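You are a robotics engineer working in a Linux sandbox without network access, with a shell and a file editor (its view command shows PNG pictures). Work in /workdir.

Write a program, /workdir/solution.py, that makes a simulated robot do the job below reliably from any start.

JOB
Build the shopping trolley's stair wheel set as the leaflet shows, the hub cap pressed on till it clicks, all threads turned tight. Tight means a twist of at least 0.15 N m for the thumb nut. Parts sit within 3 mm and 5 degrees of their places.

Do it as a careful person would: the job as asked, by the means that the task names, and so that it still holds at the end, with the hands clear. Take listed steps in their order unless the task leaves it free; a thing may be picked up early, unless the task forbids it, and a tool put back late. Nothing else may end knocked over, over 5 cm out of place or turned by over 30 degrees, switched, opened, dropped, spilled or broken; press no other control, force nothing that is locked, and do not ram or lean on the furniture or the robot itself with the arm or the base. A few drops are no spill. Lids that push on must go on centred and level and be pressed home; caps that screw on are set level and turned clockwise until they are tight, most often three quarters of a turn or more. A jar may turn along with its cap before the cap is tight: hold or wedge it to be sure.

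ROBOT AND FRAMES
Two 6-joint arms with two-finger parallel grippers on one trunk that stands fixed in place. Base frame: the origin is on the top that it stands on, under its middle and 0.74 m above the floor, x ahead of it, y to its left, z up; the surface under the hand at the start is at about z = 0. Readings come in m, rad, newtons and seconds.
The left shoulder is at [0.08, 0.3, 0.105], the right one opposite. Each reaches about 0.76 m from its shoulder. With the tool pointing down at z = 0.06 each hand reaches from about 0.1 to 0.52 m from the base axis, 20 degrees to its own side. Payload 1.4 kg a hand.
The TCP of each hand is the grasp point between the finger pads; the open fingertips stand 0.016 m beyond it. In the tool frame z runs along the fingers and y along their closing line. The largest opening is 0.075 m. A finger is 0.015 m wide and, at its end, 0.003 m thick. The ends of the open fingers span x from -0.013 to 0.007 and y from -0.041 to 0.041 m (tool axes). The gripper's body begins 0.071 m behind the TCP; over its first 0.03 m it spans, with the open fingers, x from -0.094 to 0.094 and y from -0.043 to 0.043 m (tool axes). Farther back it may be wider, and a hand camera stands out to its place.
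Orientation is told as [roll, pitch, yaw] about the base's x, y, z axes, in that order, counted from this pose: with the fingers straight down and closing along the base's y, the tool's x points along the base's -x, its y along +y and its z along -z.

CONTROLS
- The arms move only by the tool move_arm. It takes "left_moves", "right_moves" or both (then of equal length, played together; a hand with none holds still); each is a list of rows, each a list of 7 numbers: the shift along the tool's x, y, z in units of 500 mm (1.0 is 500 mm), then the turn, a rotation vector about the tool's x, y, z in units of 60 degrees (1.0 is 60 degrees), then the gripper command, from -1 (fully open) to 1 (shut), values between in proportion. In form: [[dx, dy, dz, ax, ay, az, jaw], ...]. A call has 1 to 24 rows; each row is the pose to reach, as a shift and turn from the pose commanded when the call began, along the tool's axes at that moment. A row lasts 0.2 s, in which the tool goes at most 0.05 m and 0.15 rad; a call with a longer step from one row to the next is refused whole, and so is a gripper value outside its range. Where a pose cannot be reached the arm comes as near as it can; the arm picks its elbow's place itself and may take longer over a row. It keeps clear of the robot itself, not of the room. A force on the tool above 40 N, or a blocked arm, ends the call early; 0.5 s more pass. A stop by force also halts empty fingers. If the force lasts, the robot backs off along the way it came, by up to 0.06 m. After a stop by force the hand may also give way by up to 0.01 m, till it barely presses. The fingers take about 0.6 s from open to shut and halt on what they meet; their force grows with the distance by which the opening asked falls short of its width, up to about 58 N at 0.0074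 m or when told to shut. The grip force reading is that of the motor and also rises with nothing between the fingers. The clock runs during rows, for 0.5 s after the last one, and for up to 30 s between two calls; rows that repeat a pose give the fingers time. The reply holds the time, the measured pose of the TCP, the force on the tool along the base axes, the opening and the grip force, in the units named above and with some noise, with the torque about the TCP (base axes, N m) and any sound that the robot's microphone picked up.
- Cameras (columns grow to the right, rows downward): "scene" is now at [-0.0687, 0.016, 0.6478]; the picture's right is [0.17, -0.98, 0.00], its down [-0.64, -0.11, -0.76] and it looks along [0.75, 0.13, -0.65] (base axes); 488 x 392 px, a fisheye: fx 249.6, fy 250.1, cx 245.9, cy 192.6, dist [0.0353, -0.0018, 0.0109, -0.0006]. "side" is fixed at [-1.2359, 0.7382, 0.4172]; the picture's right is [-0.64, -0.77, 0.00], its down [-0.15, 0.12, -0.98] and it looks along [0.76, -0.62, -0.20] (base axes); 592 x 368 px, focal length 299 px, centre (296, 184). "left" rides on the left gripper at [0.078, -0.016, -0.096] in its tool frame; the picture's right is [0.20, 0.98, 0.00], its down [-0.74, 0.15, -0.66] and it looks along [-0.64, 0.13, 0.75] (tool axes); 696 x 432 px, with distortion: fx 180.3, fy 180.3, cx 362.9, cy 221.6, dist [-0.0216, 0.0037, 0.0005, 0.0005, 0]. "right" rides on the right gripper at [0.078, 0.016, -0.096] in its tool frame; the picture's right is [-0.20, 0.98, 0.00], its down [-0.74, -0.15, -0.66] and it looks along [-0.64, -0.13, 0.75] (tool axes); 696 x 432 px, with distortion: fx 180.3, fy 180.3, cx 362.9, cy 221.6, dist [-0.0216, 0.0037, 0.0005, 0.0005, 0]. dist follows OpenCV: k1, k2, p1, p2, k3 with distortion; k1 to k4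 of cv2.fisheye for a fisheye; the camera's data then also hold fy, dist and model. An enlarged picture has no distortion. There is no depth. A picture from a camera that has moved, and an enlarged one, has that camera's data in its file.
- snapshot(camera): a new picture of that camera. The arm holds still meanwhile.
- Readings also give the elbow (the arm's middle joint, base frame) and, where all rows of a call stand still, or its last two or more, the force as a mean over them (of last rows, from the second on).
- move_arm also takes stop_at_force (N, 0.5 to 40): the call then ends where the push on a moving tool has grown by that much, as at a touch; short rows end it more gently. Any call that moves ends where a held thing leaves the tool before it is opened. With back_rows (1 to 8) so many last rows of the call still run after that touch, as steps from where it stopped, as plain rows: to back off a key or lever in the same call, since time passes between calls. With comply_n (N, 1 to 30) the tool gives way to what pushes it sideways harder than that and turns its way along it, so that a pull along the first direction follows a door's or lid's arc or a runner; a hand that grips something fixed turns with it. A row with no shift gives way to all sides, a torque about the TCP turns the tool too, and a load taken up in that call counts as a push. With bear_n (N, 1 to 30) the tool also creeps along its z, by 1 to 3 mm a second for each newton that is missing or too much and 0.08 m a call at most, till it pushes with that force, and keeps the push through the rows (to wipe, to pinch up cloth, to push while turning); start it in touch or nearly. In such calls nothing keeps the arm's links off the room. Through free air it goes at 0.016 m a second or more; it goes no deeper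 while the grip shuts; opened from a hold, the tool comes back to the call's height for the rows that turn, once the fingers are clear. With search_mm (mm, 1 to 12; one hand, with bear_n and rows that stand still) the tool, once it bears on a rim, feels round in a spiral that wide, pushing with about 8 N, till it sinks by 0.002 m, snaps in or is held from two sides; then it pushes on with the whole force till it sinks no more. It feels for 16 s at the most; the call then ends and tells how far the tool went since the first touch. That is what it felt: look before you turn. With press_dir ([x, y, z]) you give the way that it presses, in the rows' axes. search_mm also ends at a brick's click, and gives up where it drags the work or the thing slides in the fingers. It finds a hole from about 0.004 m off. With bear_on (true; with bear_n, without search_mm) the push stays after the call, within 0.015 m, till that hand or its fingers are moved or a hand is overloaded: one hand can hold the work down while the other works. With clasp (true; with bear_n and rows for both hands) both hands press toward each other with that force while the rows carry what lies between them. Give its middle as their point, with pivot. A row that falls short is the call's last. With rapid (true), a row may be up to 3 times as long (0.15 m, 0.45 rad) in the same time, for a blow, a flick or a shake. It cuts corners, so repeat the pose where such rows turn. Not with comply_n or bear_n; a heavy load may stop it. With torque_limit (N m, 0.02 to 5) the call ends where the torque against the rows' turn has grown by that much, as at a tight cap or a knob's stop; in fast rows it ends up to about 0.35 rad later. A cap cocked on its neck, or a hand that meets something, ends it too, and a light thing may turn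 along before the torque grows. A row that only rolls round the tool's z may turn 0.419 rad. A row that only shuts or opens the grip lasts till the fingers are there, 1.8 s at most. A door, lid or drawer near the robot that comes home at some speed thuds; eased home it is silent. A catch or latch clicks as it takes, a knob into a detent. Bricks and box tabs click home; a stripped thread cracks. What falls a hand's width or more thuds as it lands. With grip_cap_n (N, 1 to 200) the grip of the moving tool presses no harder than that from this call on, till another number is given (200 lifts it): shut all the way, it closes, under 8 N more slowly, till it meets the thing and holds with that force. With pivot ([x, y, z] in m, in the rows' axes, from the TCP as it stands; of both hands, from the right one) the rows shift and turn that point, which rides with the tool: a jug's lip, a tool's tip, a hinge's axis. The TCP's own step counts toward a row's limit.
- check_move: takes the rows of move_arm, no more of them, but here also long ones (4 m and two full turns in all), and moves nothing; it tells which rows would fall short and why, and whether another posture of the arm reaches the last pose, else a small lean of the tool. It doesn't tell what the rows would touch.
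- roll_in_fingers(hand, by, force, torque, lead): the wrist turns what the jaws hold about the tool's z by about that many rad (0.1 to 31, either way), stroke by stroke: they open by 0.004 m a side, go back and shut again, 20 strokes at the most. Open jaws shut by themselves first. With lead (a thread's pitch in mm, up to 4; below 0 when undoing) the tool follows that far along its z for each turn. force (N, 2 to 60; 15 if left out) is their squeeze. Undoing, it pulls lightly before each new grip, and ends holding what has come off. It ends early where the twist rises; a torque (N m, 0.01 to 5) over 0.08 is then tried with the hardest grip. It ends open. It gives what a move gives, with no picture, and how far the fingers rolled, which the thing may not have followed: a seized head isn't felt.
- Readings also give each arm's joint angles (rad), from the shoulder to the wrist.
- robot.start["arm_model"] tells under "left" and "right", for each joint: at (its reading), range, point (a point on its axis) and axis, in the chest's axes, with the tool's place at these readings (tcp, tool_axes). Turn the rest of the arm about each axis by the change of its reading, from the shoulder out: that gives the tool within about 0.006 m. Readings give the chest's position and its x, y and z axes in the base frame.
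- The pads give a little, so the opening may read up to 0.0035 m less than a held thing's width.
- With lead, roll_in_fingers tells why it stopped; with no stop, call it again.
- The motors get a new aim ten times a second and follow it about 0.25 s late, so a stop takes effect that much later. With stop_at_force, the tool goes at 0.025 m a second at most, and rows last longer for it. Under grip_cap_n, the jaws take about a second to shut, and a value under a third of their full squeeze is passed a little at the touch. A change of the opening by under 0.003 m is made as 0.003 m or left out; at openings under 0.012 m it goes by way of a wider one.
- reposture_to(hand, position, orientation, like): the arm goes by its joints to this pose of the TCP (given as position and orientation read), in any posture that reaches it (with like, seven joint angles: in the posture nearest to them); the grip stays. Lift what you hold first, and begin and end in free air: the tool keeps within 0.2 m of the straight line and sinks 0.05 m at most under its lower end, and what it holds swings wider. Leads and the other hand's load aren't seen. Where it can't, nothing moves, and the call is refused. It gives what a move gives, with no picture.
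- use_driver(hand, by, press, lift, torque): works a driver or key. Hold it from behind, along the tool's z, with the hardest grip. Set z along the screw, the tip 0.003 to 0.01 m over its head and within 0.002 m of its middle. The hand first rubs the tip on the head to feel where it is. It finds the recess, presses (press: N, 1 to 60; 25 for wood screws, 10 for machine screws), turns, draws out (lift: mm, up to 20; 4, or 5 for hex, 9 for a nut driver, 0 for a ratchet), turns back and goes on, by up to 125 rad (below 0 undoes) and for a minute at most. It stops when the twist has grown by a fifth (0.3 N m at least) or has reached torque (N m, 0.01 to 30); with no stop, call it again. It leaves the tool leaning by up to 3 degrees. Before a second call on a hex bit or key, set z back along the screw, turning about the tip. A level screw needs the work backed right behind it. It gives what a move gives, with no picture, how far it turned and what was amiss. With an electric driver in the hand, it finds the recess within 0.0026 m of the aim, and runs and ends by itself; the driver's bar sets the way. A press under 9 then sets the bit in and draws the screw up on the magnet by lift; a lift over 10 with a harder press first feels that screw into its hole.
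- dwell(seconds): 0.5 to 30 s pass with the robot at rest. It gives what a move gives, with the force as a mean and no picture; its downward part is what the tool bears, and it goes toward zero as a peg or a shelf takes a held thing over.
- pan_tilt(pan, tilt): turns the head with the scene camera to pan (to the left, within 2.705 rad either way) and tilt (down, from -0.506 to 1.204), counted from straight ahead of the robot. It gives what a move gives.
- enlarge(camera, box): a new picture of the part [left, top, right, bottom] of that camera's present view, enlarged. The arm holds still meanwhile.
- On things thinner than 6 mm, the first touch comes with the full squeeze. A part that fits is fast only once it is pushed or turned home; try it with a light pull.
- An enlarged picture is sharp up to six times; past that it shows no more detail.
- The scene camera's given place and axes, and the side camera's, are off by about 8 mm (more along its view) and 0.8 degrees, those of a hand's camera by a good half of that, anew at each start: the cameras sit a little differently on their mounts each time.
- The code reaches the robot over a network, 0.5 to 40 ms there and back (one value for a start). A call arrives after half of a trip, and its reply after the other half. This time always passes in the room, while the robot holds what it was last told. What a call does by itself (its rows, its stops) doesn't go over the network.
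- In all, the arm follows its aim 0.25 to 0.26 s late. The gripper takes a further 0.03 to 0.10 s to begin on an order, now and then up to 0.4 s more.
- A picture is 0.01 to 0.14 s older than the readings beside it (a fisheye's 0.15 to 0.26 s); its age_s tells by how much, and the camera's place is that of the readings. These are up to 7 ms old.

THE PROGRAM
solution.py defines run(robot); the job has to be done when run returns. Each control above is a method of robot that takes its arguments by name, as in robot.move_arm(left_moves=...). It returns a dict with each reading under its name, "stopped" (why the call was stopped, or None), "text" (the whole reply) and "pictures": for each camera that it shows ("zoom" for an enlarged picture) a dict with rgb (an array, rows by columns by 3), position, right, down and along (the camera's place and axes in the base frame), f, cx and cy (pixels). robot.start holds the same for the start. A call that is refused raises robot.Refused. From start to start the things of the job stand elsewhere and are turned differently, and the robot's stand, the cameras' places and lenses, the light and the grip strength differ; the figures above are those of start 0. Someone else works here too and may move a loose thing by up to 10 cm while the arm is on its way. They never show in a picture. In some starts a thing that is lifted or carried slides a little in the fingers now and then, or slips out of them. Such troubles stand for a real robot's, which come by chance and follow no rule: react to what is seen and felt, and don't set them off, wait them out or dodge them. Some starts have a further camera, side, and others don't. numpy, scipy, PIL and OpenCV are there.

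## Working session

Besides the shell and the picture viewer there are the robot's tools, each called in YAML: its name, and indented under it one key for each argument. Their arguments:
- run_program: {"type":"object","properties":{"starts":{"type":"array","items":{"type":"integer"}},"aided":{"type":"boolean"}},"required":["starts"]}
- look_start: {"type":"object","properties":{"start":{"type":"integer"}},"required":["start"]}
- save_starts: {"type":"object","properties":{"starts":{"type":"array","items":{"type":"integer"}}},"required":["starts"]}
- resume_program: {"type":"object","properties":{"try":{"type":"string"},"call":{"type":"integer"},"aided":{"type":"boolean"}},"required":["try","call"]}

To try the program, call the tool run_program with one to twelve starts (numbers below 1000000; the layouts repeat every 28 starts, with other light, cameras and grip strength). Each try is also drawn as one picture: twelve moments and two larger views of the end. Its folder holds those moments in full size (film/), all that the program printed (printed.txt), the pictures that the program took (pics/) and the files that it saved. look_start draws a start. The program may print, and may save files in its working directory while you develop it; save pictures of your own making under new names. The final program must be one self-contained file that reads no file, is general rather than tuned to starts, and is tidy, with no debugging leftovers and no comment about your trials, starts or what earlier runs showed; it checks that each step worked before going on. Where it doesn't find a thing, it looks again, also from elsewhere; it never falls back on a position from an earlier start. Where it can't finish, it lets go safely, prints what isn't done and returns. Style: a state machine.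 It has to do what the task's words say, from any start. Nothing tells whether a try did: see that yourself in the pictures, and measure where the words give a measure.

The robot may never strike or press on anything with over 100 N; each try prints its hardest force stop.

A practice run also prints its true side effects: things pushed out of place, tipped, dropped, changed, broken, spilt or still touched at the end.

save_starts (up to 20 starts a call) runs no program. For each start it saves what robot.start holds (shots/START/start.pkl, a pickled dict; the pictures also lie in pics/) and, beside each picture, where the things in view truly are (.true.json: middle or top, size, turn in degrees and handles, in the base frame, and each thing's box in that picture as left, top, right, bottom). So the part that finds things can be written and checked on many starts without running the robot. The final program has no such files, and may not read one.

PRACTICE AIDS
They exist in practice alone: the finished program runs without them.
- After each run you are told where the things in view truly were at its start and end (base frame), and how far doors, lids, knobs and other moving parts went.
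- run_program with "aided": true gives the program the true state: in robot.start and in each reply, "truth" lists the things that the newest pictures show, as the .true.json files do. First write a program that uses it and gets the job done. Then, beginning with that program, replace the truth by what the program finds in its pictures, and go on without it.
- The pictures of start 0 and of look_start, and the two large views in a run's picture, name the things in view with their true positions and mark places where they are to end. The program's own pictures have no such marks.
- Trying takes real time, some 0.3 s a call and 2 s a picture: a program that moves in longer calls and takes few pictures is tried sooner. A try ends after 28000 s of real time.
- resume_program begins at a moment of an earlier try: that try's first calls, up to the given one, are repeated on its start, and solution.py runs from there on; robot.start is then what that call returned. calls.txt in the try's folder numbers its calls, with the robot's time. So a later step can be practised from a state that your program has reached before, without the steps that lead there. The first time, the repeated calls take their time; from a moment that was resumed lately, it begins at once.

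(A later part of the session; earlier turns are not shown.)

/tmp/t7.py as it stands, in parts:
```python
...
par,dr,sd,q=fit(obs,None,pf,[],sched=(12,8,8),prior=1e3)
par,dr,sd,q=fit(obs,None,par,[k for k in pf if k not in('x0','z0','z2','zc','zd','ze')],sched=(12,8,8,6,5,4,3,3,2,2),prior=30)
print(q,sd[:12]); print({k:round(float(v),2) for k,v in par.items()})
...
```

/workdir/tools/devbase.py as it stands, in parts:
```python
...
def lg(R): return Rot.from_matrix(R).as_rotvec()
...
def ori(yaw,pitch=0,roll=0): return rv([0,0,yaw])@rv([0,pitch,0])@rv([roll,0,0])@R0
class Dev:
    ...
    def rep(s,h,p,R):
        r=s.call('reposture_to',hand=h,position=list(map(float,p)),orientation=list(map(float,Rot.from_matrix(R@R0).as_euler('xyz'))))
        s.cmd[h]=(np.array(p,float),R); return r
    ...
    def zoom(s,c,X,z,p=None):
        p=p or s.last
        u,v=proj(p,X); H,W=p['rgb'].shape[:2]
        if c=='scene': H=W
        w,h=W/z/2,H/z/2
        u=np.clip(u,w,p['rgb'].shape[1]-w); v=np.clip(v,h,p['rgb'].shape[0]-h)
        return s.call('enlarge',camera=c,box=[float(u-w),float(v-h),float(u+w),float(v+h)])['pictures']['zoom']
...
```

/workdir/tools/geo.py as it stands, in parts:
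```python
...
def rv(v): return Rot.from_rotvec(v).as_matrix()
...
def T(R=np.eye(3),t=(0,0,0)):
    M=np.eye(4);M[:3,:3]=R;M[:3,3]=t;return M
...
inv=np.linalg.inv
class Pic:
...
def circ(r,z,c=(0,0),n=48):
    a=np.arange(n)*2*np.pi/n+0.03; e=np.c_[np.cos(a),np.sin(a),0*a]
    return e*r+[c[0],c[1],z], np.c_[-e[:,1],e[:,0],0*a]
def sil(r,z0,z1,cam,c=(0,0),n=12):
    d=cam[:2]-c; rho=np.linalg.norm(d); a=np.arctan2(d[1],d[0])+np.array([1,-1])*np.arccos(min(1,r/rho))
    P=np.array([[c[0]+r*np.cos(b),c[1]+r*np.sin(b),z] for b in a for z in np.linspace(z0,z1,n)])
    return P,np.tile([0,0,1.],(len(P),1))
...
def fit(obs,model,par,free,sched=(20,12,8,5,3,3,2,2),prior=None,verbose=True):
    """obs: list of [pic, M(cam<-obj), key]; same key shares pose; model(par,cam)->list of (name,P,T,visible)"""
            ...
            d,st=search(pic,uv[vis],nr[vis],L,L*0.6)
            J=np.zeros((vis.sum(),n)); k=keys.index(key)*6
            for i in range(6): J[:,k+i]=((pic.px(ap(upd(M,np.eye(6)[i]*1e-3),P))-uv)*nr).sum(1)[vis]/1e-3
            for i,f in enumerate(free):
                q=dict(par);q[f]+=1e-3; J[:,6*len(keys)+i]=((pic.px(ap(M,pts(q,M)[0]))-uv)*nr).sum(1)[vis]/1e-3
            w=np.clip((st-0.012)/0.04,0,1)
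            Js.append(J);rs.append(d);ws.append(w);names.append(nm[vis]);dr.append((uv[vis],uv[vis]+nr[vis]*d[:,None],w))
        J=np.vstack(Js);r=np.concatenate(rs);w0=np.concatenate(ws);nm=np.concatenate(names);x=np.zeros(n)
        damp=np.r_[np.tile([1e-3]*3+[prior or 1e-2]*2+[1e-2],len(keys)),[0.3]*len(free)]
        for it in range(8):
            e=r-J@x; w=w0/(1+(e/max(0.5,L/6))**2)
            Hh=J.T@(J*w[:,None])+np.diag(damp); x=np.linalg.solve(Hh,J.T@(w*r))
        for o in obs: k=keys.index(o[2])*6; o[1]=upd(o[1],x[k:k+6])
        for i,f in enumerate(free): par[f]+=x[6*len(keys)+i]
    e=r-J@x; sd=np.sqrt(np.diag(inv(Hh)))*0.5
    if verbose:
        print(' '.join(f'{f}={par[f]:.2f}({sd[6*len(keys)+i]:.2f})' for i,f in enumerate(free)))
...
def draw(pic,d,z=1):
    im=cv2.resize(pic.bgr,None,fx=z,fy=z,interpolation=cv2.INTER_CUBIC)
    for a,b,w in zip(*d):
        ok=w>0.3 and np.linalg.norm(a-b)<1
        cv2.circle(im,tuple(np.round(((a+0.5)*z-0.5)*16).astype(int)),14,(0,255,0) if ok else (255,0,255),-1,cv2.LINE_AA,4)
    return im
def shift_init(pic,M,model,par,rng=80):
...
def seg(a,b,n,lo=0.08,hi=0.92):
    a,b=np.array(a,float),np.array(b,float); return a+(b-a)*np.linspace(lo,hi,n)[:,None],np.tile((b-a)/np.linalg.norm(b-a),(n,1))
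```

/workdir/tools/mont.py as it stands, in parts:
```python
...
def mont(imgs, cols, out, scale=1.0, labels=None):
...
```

View /workdir/view/a.png

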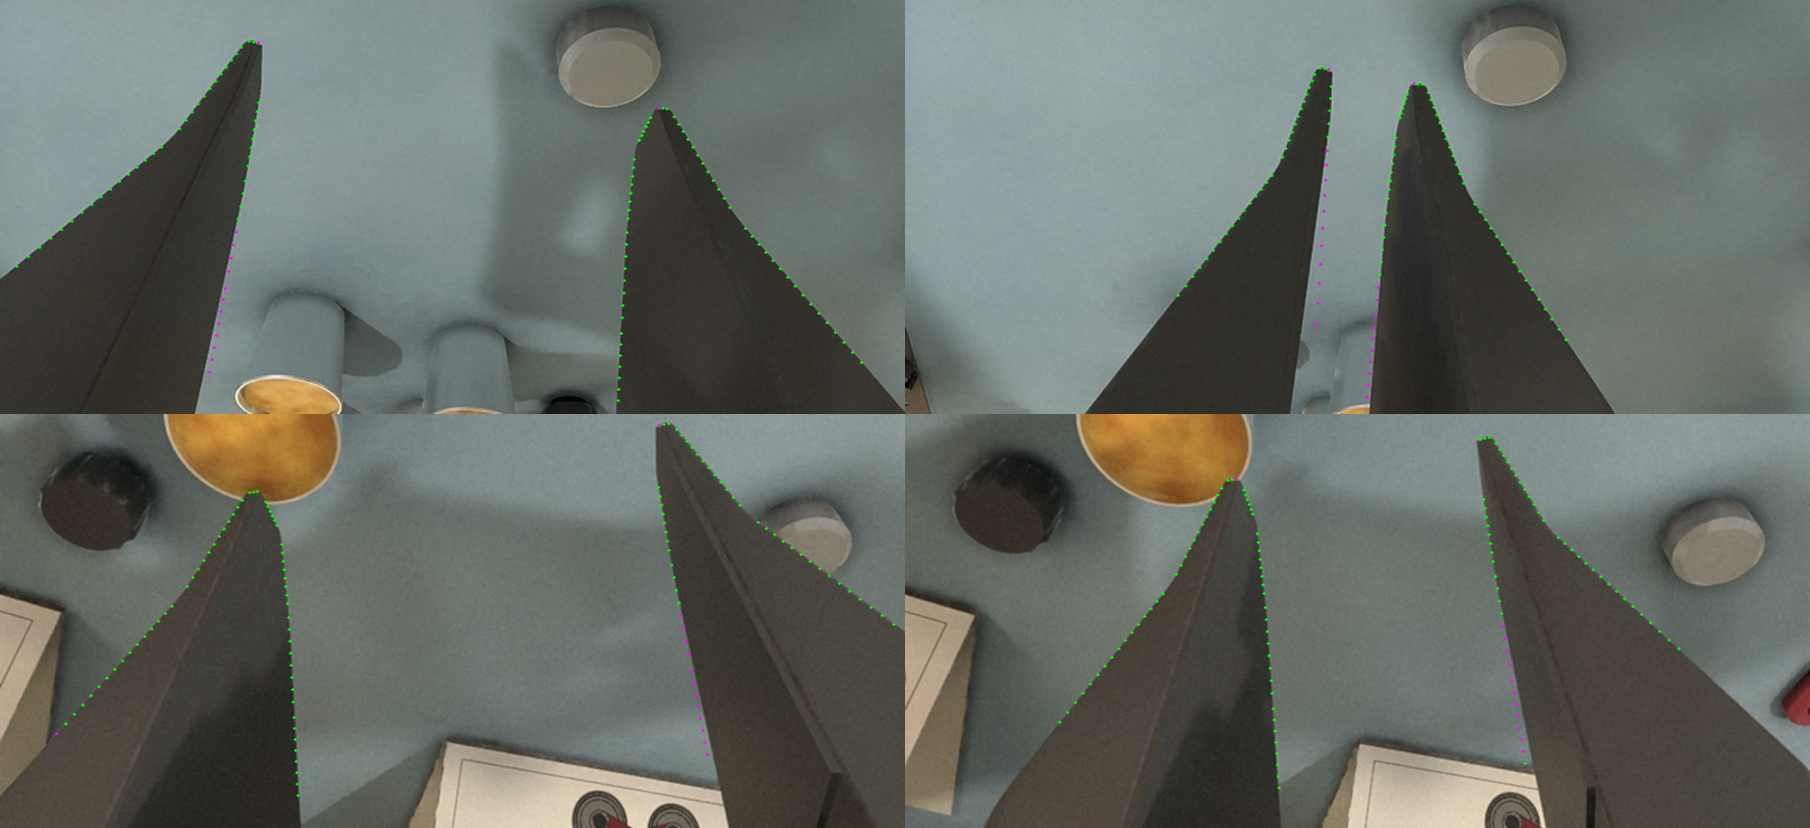

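```bash
cd /workdir; cat > tools/fing.py <<'E'
from geo import *
pf=dict(x0=7,z0=15,t0=2.4,x1=7,t1=7.65,z1=-12.2,x2=7,t2=19.15,z2=-39.6,xb=-3.8,zb=15,xc=-14.4,zc=3.4,xd=-26,zd=-12.6,xe=-36,ze=-26.6,xn=7,sl=15,ti=0,sf=15)
def fingers(w):
    def m(p,cam):
        E=[]
        for s in(-1,1):
            V=lambda x,t,z:(x,s*(w/2+t),z); inner=s*cam[1]<w/2-6; outer=s*cam[1]>w/2+3
            I=lambda x,z,k='sf':V(x,p['ti']+p[k]*(p['z0']-z)/1000,z)
            E+=[('o1',*seg(V(p['x0'],p['t0']+0.4,p['z0']),V(p['x1'],p['t1'],p['z1']),12),True),('o2',*seg(V(p['x1'],p['t1'],p['z1']),V(p['x2'],p['t2'],p['z2']),16),True),
                ('tip',*seg(V(p['x0'],0.8,p['z0']),V(p['x0'],p['t0']-0.3,p['z0']),3),True),
                ('end',*seg(I(p['x0'],p['z0']),I(p['xb'],p['zb']),6,0.25,0.8),inner and s*cam[1]<0),
                ('f1',*seg(I(p['xb'],p['zb']),I(p['xc'],p['zc']),8,0.15),inner),('f2',*seg(I(p['xc'],p['zc']),I(p['xd'],p['zd']),8),inner),('f3',*seg(I(p['xd'],p['zd']),I(p['xe'],p['ze']),8),inner),
                ('n',*seg(I(p['x0'],p['z0'],'sl'),I(p['xn'],-40,'sl'),16),outer)]
        return E
    return m
E
sed -i "s/not in('x0','z0','z2','zc','zd','ze')/not in('x0','z0','z2','zc','zd','ze','xn')/; s/sched=(12,8,8,6,5,4,3,3,2,2),prior=30/sched=(12,12,8,8,6,5,4,3,3,3,3,2,2,2,2),prior=30/" /tmp/t7.py; sed -i 's/\[0.3\]\*len(free)/[0.003 if f in ("sl","sf") else 0.3 for f in free]/' tools/geo.py; python3 /tmp/t7.py | head -14
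```

```text
end:1.00/+0.04/0.17 f1:0.92/+0.14/0.30 f2:0.92/+0.03/0.65 f3:0.89/-0.01/1.32 n:0.96/-0.30/1.33 o1:1.00/+0.07/0.27 o2:1.00/+0.04/0.58 tip:1.00/-0.06/0.31
t0=2.43(0.03) x1=6.99(0.09) t1=7.66(0.04) z1=-12.21(0.15) x2=7.14(0.10) t2=19.01(0.07) xb=-3.60(0.19) zb=14.27(0.19) xc=-16.03(0.17) xd=-29.64(0.19) xe=-41.16(0.26) sl=35.00(1.16) ti=-0.19(0.03) sf=43.56(1.27)
end:0.88/-0.05/0.31 f1:0.90/+0.01/0.20 f2:0.90/+0.02/0.22 f3:0.87/+0.01/0.18 n:0.75/+0.14/0.48 o1:0.83/-0.00/0.15 o2:0.84/-0.02/0.15 tip:1.00/-0.06/0.43
0.8271604938271605 [0.066 0.013 0.097 0.041 0.074 0.05  0.065 0.013 0.1   0.039 0.073 0.05 ]
{'x0': 7.0, 'z0': 15.0, 't0': 2.43, 'x1': 6.99, 't1': 7.66, 'z1': -12.21, 'x2': 7.14, 't2': 19.01, 'z2': -39.6, 'xb': -3.6, 'zb': 14.27, 'xc': -16.03, 'zc': 3.4, 'xd': -29.64, 'zd': -12.6, 'xe': -41.16, 'ze': -26.6, 'xn': 7.0, 'sl': 35.0, 'ti': -0.19, 'sf': 43.56}
left [ 82.347 -18.312 -89.368] [-0.145 -0.022  0.275]
right [ 78.058  15.984 -93.223] [ 0.443  0.115 -0.208]
med [-2.454  0.058  1.142  0.05   0.415  0.149  0.983 -0.486 -0.673  1.969] mean [-1.235  0.13   2.258  0.047  0.472  0.107  0.972 -0.123 -0.553  2.513] 
sd [3.369 2.602 3.878 0.266 0.267 0.284 0.032 2.441 3.33  4.015]
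med [ 1.667  1.472 -1.064  0.193  0.254  0.289  0.974  0.609 -1.003 -1.586] mean [ 1.65   0.842 -1.162  0.176  0.246  0.267  0.973  0.489 -0.585 -2.048] 
sd [4.368 3.653 3.772 0.243 0.246 0.376 0.019 3.625 2.616 5.165]
[[  3.5  -2.2   7.   -0.2   0.3   0.2   1.   -1.4  -7.5   2.7]
 [ -0.5   0.4   4.4   0.5   0.1   0.2   1.    0.6  -2.6   3.6]
```

```bash
cd /workdir
cat tools/devbase.py > solution.py; cat >> solution.py <<'E'
def run(robot):
    global print
    import builtins; f=open('dev.txt','w'); print=lambda *a,**k: builtins.print(*a,file=f,flush=True)
    D=Dev(robot); h='left'
    D.rep(h,[0.30,0.30,0.125],ori(0))
    def chk(ps):
        p0,Q=D.cmd[h]
        rows=[list(np.r_[Q.T@(np.array(p)-p0)/0.5,lg(Q.T@R)/(np.pi/3),-1]) for p,R in ps]
        r=robot.check_move(left_moves=rows); return r
    r=chk([([0.6,0.3,0.12],ori(0))]); print(r)
    r=chk([([0.3,0.3,0.1],ori(0))]); print(r)
    for az in (0,-1.2):
      for z in (0.12,0.04):
        for yaw in (0,0.6,1.0,1.4,1.8,-1.0,-1.4):
            rs=np.arange(0.24,0.05,-0.01)
            r=chk([([0.06+x*np.cos(az),0.3+x*np.sin(az),z],ori(yaw+az)) for x in rs]); print(az,z,yaw,r['text'][:330].replace('\n',' | '))
    for x in (0.06,0.08,0.10,0.12):
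        r=chk([([0.2,0.1,0.1],ori(-1.0))]+[([x,y,0.06],ori(-1.4)) for y in np.arange(0.1,-0.11,-0.02)]); print('pole',x,r['text'][:330].replace('\n',' | '))
    print(robot.snapshot(camera='left').keys(), robot.enlarge(camera='left',box=[0,0,696,432])['text'])
E
```

```text
(no output)
```

run_program:
  starts: [0]
  aided: true

```text
start 0: the program ran to its end; ended at 2 s after 37 calls; force stops 0; side effects: none; picture: runs/009_start0/film.png
truly, at the start (base frame, m): axle plate middle [0.265, 0.342, 0.032], turned -99.0 degrees; spacer tube middle [0.121, 0.052, 0.033], turned 166.0 degrees; brass bush middle [0.157, 0.197, 0.033], turned 166.0 degrees; trolley wheel middle [0.134, 0.43, 0.02], turned 164.0 degrees; brass bush middle [0.145, 0.151, 0.033], turned 166.0 degrees; trolley wheel middle [0.229, 0.543, 0.02], turned 179.0 degrees; brass bush middle [0.134, 0.104, 0.033], turned 166.0 degrees; trolley wheel middle [0.454, 0.572, 0.02], turned -164.0 degrees; outer plate middle [0.349, 0.152, 0.01], turned -88.0 degrees; thumb nut middle [0.409, 0.379, 0.009], turned -166.0 degrees; thumb nut middle [0.368, 0.426, 0.009], turned -178.0 degrees; thumb nut middle [0.328, 0.475, 0.009], turned 157.0 degrees; hub cap middle [0.335, 0.037, 0.008], turned -156.0 degrees; centre post middle [0.42, -0.305, 0.04], turned 180.0 degrees; flan mould middle [0.35, -0.26, 0.025], turned 180.0 degrees; carrying knob middle [0.43, -0.22, 0.011], turned -180.0 degrees
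truly, at the end (base frame, m): axle plate middle [0.265, 0.342, 0.032], turned -99.0 degrees; spacer tube middle [0.121, 0.052, 0.033], turned 166.0 degrees; brass bush middle [0.157, 0.197, 0.033], turned 166.0 degrees; trolley wheel middle [0.134, 0.43, 0.02], turned 164.0 degrees; brass bush middle [0.145, 0.151, 0.033], turned 166.0 degrees; trolley wheel middle [0.229, 0.543, 0.02], turned 179.0 degrees; brass bush middle [0.134, 0.104, 0.033], turned 166.0 degrees; trolley wheel middle [0.454, 0.572, 0.02], turned -164.0 degrees; outer plate middle [0.349, 0.152, 0.01], turned -88.0 degrees; thumb nut middle [0.409, 0.379, 0.009], turned -166.0 degrees; thumb nut middle [0.368, 0.426, 0.009], turned -178.0 degrees; thumb nut middle [0.328, 0.475, 0.009], turned 157.0 degrees; hub cap middle [0.335, 0.037, 0.008], turned -156.0 degrees; centre post middle [0.42, -0.305, 0.04], turned 180.0 degrees; flan mould middle [0.35, -0.26, 0.025], turned 180.0 degrees; carrying knob middle [0.43, -0.22, 0.011], turned -180.0 degrees
```

```bash
cd /workdir; cut -c1-290 runs/009_start0/dev.txt | sed -n '1,9p;10,16p;24,36p'
```

```text
{'stopped': None, 'text': 'left hand would fall short: row 1 (row 1: joint 4 at its end (1 is at the shoulder); short by 0.151 m and 0.0 rad; no clear posture reaches the last pose from here; it does with the tool turned by [0.0, -0.524, 0.0] rad about the base axes)', 'left hand would fal
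{'stopped': None, 'text': 'every row is in reach', 'every row is in reach': '', 'truth': [{'name': 'axle plate', 'centre': [0.265, 0.342, 0.032], 'size': [0.132, 0.117, 0.064], 'yaw': -99.0, 'tilt': 0, 'foot_top_z': [0.0, 0.064]}, {'name': 'spacer tube', 'centre': [0.121, 0.052, 0.033], 's
0 0.12 0 left hand would fall short: row 18, 19 (row 18: the arm would meet the robot's body; short by 0.01 m and 0.0 rad; no clear posture reaches the last pose from here)
0 0.12 0.6 left hand would fall short: row 17, 18, 19 (row 17: the arm would meet the robot's body; short by 0.011 m and 0.0 rad; no clear posture reaches the last pose from here)
0 0.12 1.0 left hand would fall short: row 15, 16, 17, 18, 19 (row 15: the arm would meet the robot's body; short by 0.005 m and 0.0 rad; no clear posture reaches the last pose from here)
0 0.12 1.4 left hand would fall short: row 15, 16, 17, 18, 19 (row 15: the arm would meet the robot's body; short by 0.009 m and 0.0 rad; no clear posture reaches the last pose from here)
0 0.12 1.8 left hand would fall short: row 15, 16, 17, 18, 19 (row 15: the arm would meet the robot's body; short by 0.011 m and 0.0 rad; no clear posture reaches the last pose from here)
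0 0.12 -1.0 left hand would fall short: row 15, 16, 17, 18, 19 (row 15: the arm would meet the robot's body; short by 0.005 m and 0.0 rad; no clear posture reaches the last pose from here)
0 0.12 -1.4 left hand would fall short: row 15, 16, 17, 18, 19 (row 15: the arm would meet the robot's body; short by 0.008 m and 0.0 rad; no clear posture reaches the last pose from here)
0 0.04 0 left hand would fall short: row 10, 11, 12, 13, 14, 15, 16, 17, 18, 19 (row 10: the arm would meet the robot's body; short by 0.007 m and 0.0 rad; no clear posture reaches the last pose from here; it does with the tool turned by [0.367, 0.367, 0.0] rad about the base axes)
0 0.04 0.6 left hand would fall short: row 17, 18, 19 (row 17: the arm would meet the robot's body; short by 0.011 m and 0.0 rad; no clear posture reaches the last pose from here)
0 0.04 1.0 left hand would fall short: row 14, 15, 16, 17, 18, 19 (row 14: the arm would meet the robot's body; short by 0.008 m and 0.0 rad; no clear posture reaches the last pose from here)
0 0.04 1.4 left hand would fall short: row 13, 14, 15, 16, 17, 18, 19 (row 13: the arm would meet the robot's body; short by 0.011 m and 0.0 rad; no clear posture reaches the last pose from here)
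0 0.04 1.8 left hand would fall short: row 12, 13, 14, 15, 16, 17, 18, 19 (row 12: the arm would meet the robot's body; short by 0.007 m and 0.0 rad; no clear posture reaches the last pose from here)
0 0.04 -1.0 left hand would fall short: row 14, 15, 16, 17, 18, 19 (row 14: the arm would meet the robot's body; short by 0.009 m and 0.0 rad; no clear posture reaches the last pose from here)
0 0.04 -1.4 left hand would fall short: row 13, 14, 15, 16, 17, 18, 19 (row 13: the arm would meet the robot's body; short by 0.011 m and 0.0 rad; no clear posture reaches the last pose from here)
-1.2 0.04 0 left hand would fall short: row 10, 11, 12, 13, 14, 15, 16, 17, 18, 19 (row 10: the arm would meet the robot's body; short by 0.006 m and 0.0 rad; no clear posture reaches the last pose from here)
-1.2 0.04 0.6 left hand would fall short: row 16, 17, 18, 19 (row 16: the arm would meet the robot's body; short by 0.005 m and 0.0 rad; no clear posture reaches the last pose from here)
-1.2 0.04 1.0 left hand would fall short: row 13, 14, 15, 16, 17, 18, 19 (row 13: the arm would meet the robot's body; short by 0.004 m and 0.0 rad; no clear posture reaches the last pose from here)
-1.2 0.04 1.4 left hand would fall short: row 11, 12, 13, 14, 15, 16, 17, 18, 19 (row 11: the arm would meet the robot's body; short by 0.009 m and 0.0 rad; no clear posture reaches the last pose from here)
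-1.2 0.04 1.8 left hand would fall short: row 10, 11, 12, 13, 14, 15, 16, 17, 18, 19 (row 10: the arm would meet the robot's body; short by 0.005 m and 0.0 rad; no clear posture reaches the last pose from here)
-1.2 0.04 -1.0 left hand would fall short: row 11, 12, 13, 14, 15, 16, 17, 18, 19 (row 11: the arm would meet the robot's body; short by 0.013 m and 0.0 rad; no clear posture reaches the last pose from here)
-1.2 0.04 -1.4 left hand would fall short: row 10, 11, 12, 13, 14, 15, 16, 17, 18, 19 (row 10: the arm would meet the robot's body; short by 0.003 m and 0.0 rad; no clear posture reaches the last pose from here)
pole 0.06 left hand would fall short: row 3, 4, 5, 6, 7, 8, 9, 10, 11, 12 (row 3: the arm would meet the robot's body; short by 0.019 m and 0.0 rad; another posture of the arm reaches the last pose)
pole 0.08 left hand would fall short: row 5, 6, 7, 8, 9, 10, 11, 12 (row 5: the arm would meet the robot's body; short by 0.009 m and 0.0 rad; another posture of the arm reaches the last pose)
pole 0.1 every row is in reach
pole 0.12 every row is in reach
dict_keys(['stopped', 'text', 'taken', 'truth', 'pictures']) 0.97 times; it has an f, cx and cy of its own
```

```bash
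cd /workdir
cat > tools/cal0.py <<'E'
from geo import *; from kin import Kin
from scipy.optimize import least_squares
res=pickle.load(open('/tmp/fits2.pkl','rb')); h,s0,out=res[0]
K=Kin(s0['arm_model'][h],np.array(s0['chest position']))
def cam(x,q,Tc):
    a,R,_,_=K.fk(q+np.radians(x[:6])); a0,R_,_,_=K.fk(q)
    return T(rv(np.radians([x[20],x[21],0])))@T(R,a*1000)@inv(T(R_,a0*1000))@Tc@T(rv(np.radians(x[9:12])),x[6:9])
D=[(isA,M,W,np.array(rd[h+'_joint angles'])[[0,1,3,4,5,6]],Pic(f).T) for i,(f,isA,M,q,rd,W) in enumerate(out) if i!=1]
def resid(x):
    r=[]
    for isA,M,W,q,Tc in D:
        o=x[12:15] if isA else x[15:18]; W=W@T(rv([0,0,np.radians(o[2])]),[o[0],o[1],1.8]); E=cam(x,q,Tc)@M
        r.append(np.r_[E[:3,3]-W[:3,3],np.degrees(lg(E[:3,:3]@W[:3,:3].T))]/[.4,.4,.4,.2,.2,.15])
    return np.r_[np.concatenate(r),x/np.r_[[4]*6,[4]*3,[.3]*3,[.7,.7,.5]*2,1,1,1,1]]
X=least_squares(resid,np.zeros(22),loss='soft_l1',f_scale=2).x; print(X)
E
cat > /tmp/t8.py <<'E'
import sys,glob; sys.path.insert(0,'tools')
from cal0 import *; from mont import mont
import geo
L=pickle.load(open('runs/006_start0/log.pkl','rb')); fs=sorted(glob.glob('runs/006_start0/pics/*zoom.png')); rd=[]
for e in L:
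    if e[0]=='move_arm': last=e[2]
    if e[0]=='enlarge': rd.append(last)
def near(r,z,cam,n=48,lim=0.15):
    P,D=circ(r,z,n=n); c=cam[:2]/np.linalg.norm(cam[:2]); return P,D,(P[:,:2]@c/r>lim)
def farr(r,z,cam,n=48,lim=0.15):
    P,D=circ(r,z,n=n); c=cam[:2]/np.linalg.norm(cam[:2]); return P,D,(P[:,:2]@c/r<-lim)
def wheel(p,c): return [('ro',*circ(p['ro'],p['zr']),True),('ri',*farr(p['ri'],p['zr'],c,lim=-1.1)),('hub',*circ(p['rh'],40),True),('bore',*circ(p['rb'],p['zb']),True),('hs',*sil(p['rs'],33,39,c,n=5),True),('tyre',*near(p['rt'],p['zt'],c)),('tyf',*farr(p['rt'],p['zf'],c))]
def nut(p,c): return [('top',*circ(p['r'],17),True),('foot',*near(p['rf'],p['zf'],c,lim=0.6))]
def cap(p,c): return [('top',*circ(p['r'],16.5),True),('sh',*circ(p['ro'],p['zs']),True),('foot',*near(p['rf'],p['zf'],c)),('w',*sil(p['rw'],2,12,c,n=6),True)]
def tube(p,c): return [('top',*circ(p['r'],p['zt']),True),('bore',*circ(p['rb'],p['zb']),True),('foot',*near(p['rw'],p['zf'],c)),('w',*sil(p['rw'],14,50,c),True)]
ims=[]
def run(idx,model,par,fixed=()):
    obs=[]
    for i,c in idx:
        p=Pic(fs[i][:-4]); C=cam(X,np.array(rd[i]['left_joint angles'])[[0,1,3,4,5,6]],p.T); M=shift_init(p,inv(C)@T(t=[*c,0]),model,par,3); obs.append([p,M,len(obs)])
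    old=geo.upd; geo.upd=lambda M,x:M@T(t=[x[0],x[1],0])
    par,dr,sd,q=fit(obs,model,par,[k for k in par if k not in fixed],sched=(14,10,8,6,5,4,3,3,2,2)); geo.upd=old
    ims.append(draw(obs[1][0],dr[1]))
run([(0,(134,430)),(1,(134,430)),(2,(229,543)),(3,(229,543))],wheel,dict(ro=29,ri=25.5,zr=30,rh=12,rb=7.2,zb=39,rs=12,rt=37,zt=14,zf=24),['rt'])
run([(4,(368,426)),(5,(368,426)),(4,(409,379)),(4,(328,475))],nut,dict(r=11,rf=11,zf=0.5),['zf'])
run([(6,(335,37)),(7,(335,37)),(8,(335,37))],cap,dict(r=14.5,ro=17,zs=14,rf=17,zf=0.2,rw=17),['zf'])
run([(10,(121,52)),(11,(121,52))],tube,dict(r=12,zt=53.5,rb=8.7,zb=53,rw=12,zf=12.5),['zt'])
run([(12,(145,151)),(13,(145,151)),(12,(157,197)),(12,(134,104))],tube,dict(r=6.7,zt=53.7,rb=4.4,zb=53,rw=6.7,zf=12.5),['zt'])
mont(ims,3,'view/a.png')
E
python3 /tmp/t8.py
```

```text
[-2.308  0.589  0.792 -1.907 -3.438  3.128 -2.535 -6.937  2.121 -0.326  0.115  0.119  2.49  -2.505  0.627  7.86  -0.186  0.866 -0.    -0.     0.202 -0.909]
ro=28.54(0.02) ri=25.72(0.02) zr=32.09(0.05) rh=13.20(0.02) rb=7.58(0.01) zb=39.17(0.04) rs=12.03(0.03) zt=11.34(0.20) zf=21.82(0.06)
bore:0.57/+0.02/0.21 hs:0.53/+0.02/0.62 hub:0.60/-0.02/0.51 ri:0.43/+0.08/1.12 ro:0.39/+0.06/1.10 tyf:0.41/+0.30/1.01 tyre:0.36/-0.01/0.54
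r=11.14(0.01) rf=11.01(0.02)
foot:1.00/-0.03/0.14 top:0.96/+0.04/0.14
r=16.76(0.02) ro=16.76(0.02) zs=16.50(0.05) rf=14.92(0.06) rw=16.77(0.03)
foot:0.50/+0.12/0.84 sh:0.73/-0.00/0.09 top:0.73/+0.00/0.09 w:0.75/+0.06/0.11
r=12.81(0.03) rb=9.00(0.05) zb=52.86(0.15) rw=11.88(0.04) zf=13.93(0.22)
bore:0.27/-0.08/0.90 foot:0.34/-0.02/0.41 top:0.22/+0.12/0.51 w:0.21/-0.07/0.13
r=6.12(0.02) rb=6.02(0.02) zb=52.15(0.07) rw=5.90(0.02) zf=11.82(0.16)
bore:0.59/+0.05/0.66 foot:0.21/-0.11/0.27 top:0.60/-0.09/0.68 w:0.73/+0.03/0.37
```

View /workdir/view/a.png

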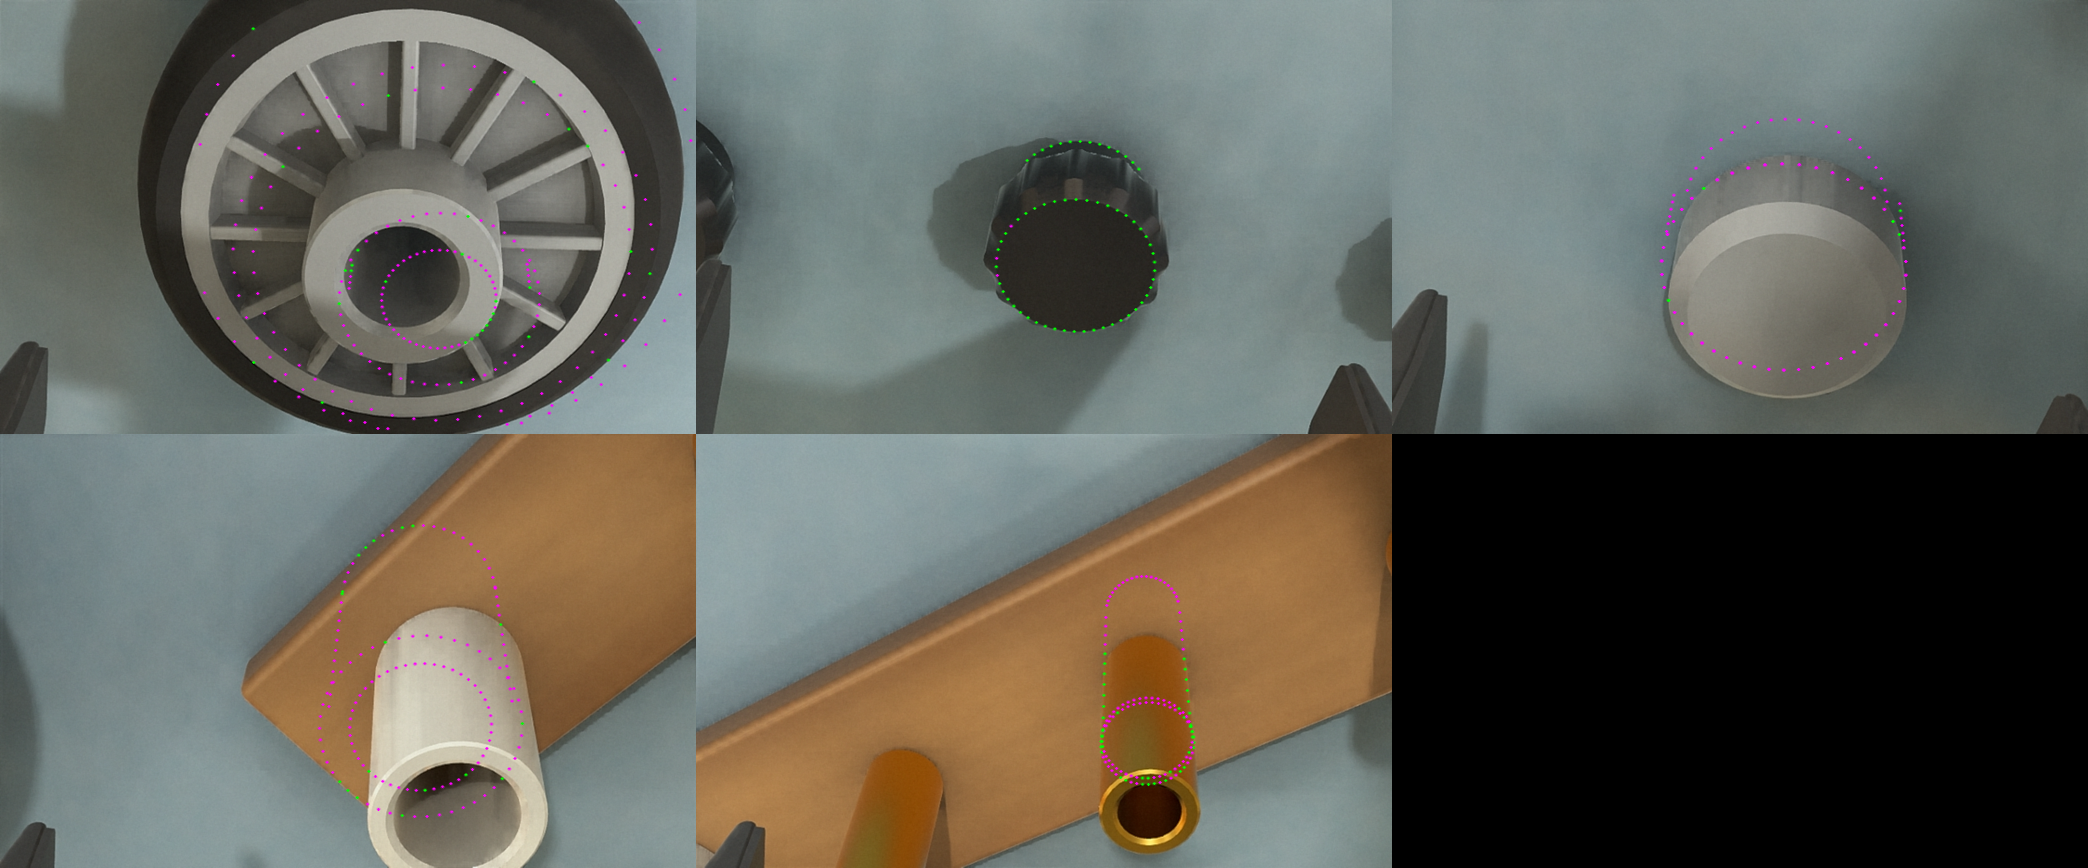

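```bash
cd /workdir; sed -i 's/\[.7,.7,.5\]\*2/[10,10,.7]*2/' tools/cal0.py; sed -i 's/model,par,3); obs/model,par,12); obs/' /tmp/t8.py; python3 /tmp/t8.py
```

```text
[-1.334  0.578  0.631 -1.912 -3.44   3.347 -2.413 -6.837  2.228 -0.261  0.152  0.145  4.543 -5.346 -0.121  5.912 -5.363  0.117 -0.     0.     0.183 -0.825]
ro=31.06(0.01) ri=27.17(0.01) zr=29.35(0.03) rh=13.15(0.01) rb=7.59(0.01) zb=39.20(0.02) rs=13.17(0.01) zt=11.31(0.16) zf=21.43(0.04)
bore:1.00/+0.07/0.14 hs:1.00/+0.00/0.13 hub:1.00/-0.03/0.26 ri:1.00/+0.04/0.34 ro:1.00/-0.01/0.46 tyf:0.58/-0.07/0.72 tyre:0.45/-0.24/0.55
r=11.13(0.01) rf=10.99(0.02)
foot:1.00/-0.01/0.14 top:0.96/+0.04/0.15
r=14.36(0.02) ro=17.22(0.01) zs=13.06(0.04) rf=17.28(0.02) rw=17.21(0.02)
foot:0.94/-0.02/0.27 sh:0.99/+0.01/0.10 top:0.77/+0.05/0.38 w:1.00/+0.06/0.11
r=12.12(0.01) rb=8.57(0.01) zb=52.95(0.04) rw=12.15(0.01) zf=12.15(0.08)
bore:1.00/+0.06/0.14 foot:1.00/+0.03/0.12 top:0.99/-0.01/0.10 w:1.00/-0.06/0.08
r=6.61(0.01) rb=4.46(0.01) zb=52.88(0.03) rw=6.86(0.02) zf=11.44(0.07)
bore:1.00/+0.04/0.25 foot:1.00/+0.04/0.16 top:0.98/+0.02/0.27 w:1.00/-0.16/0.61
```

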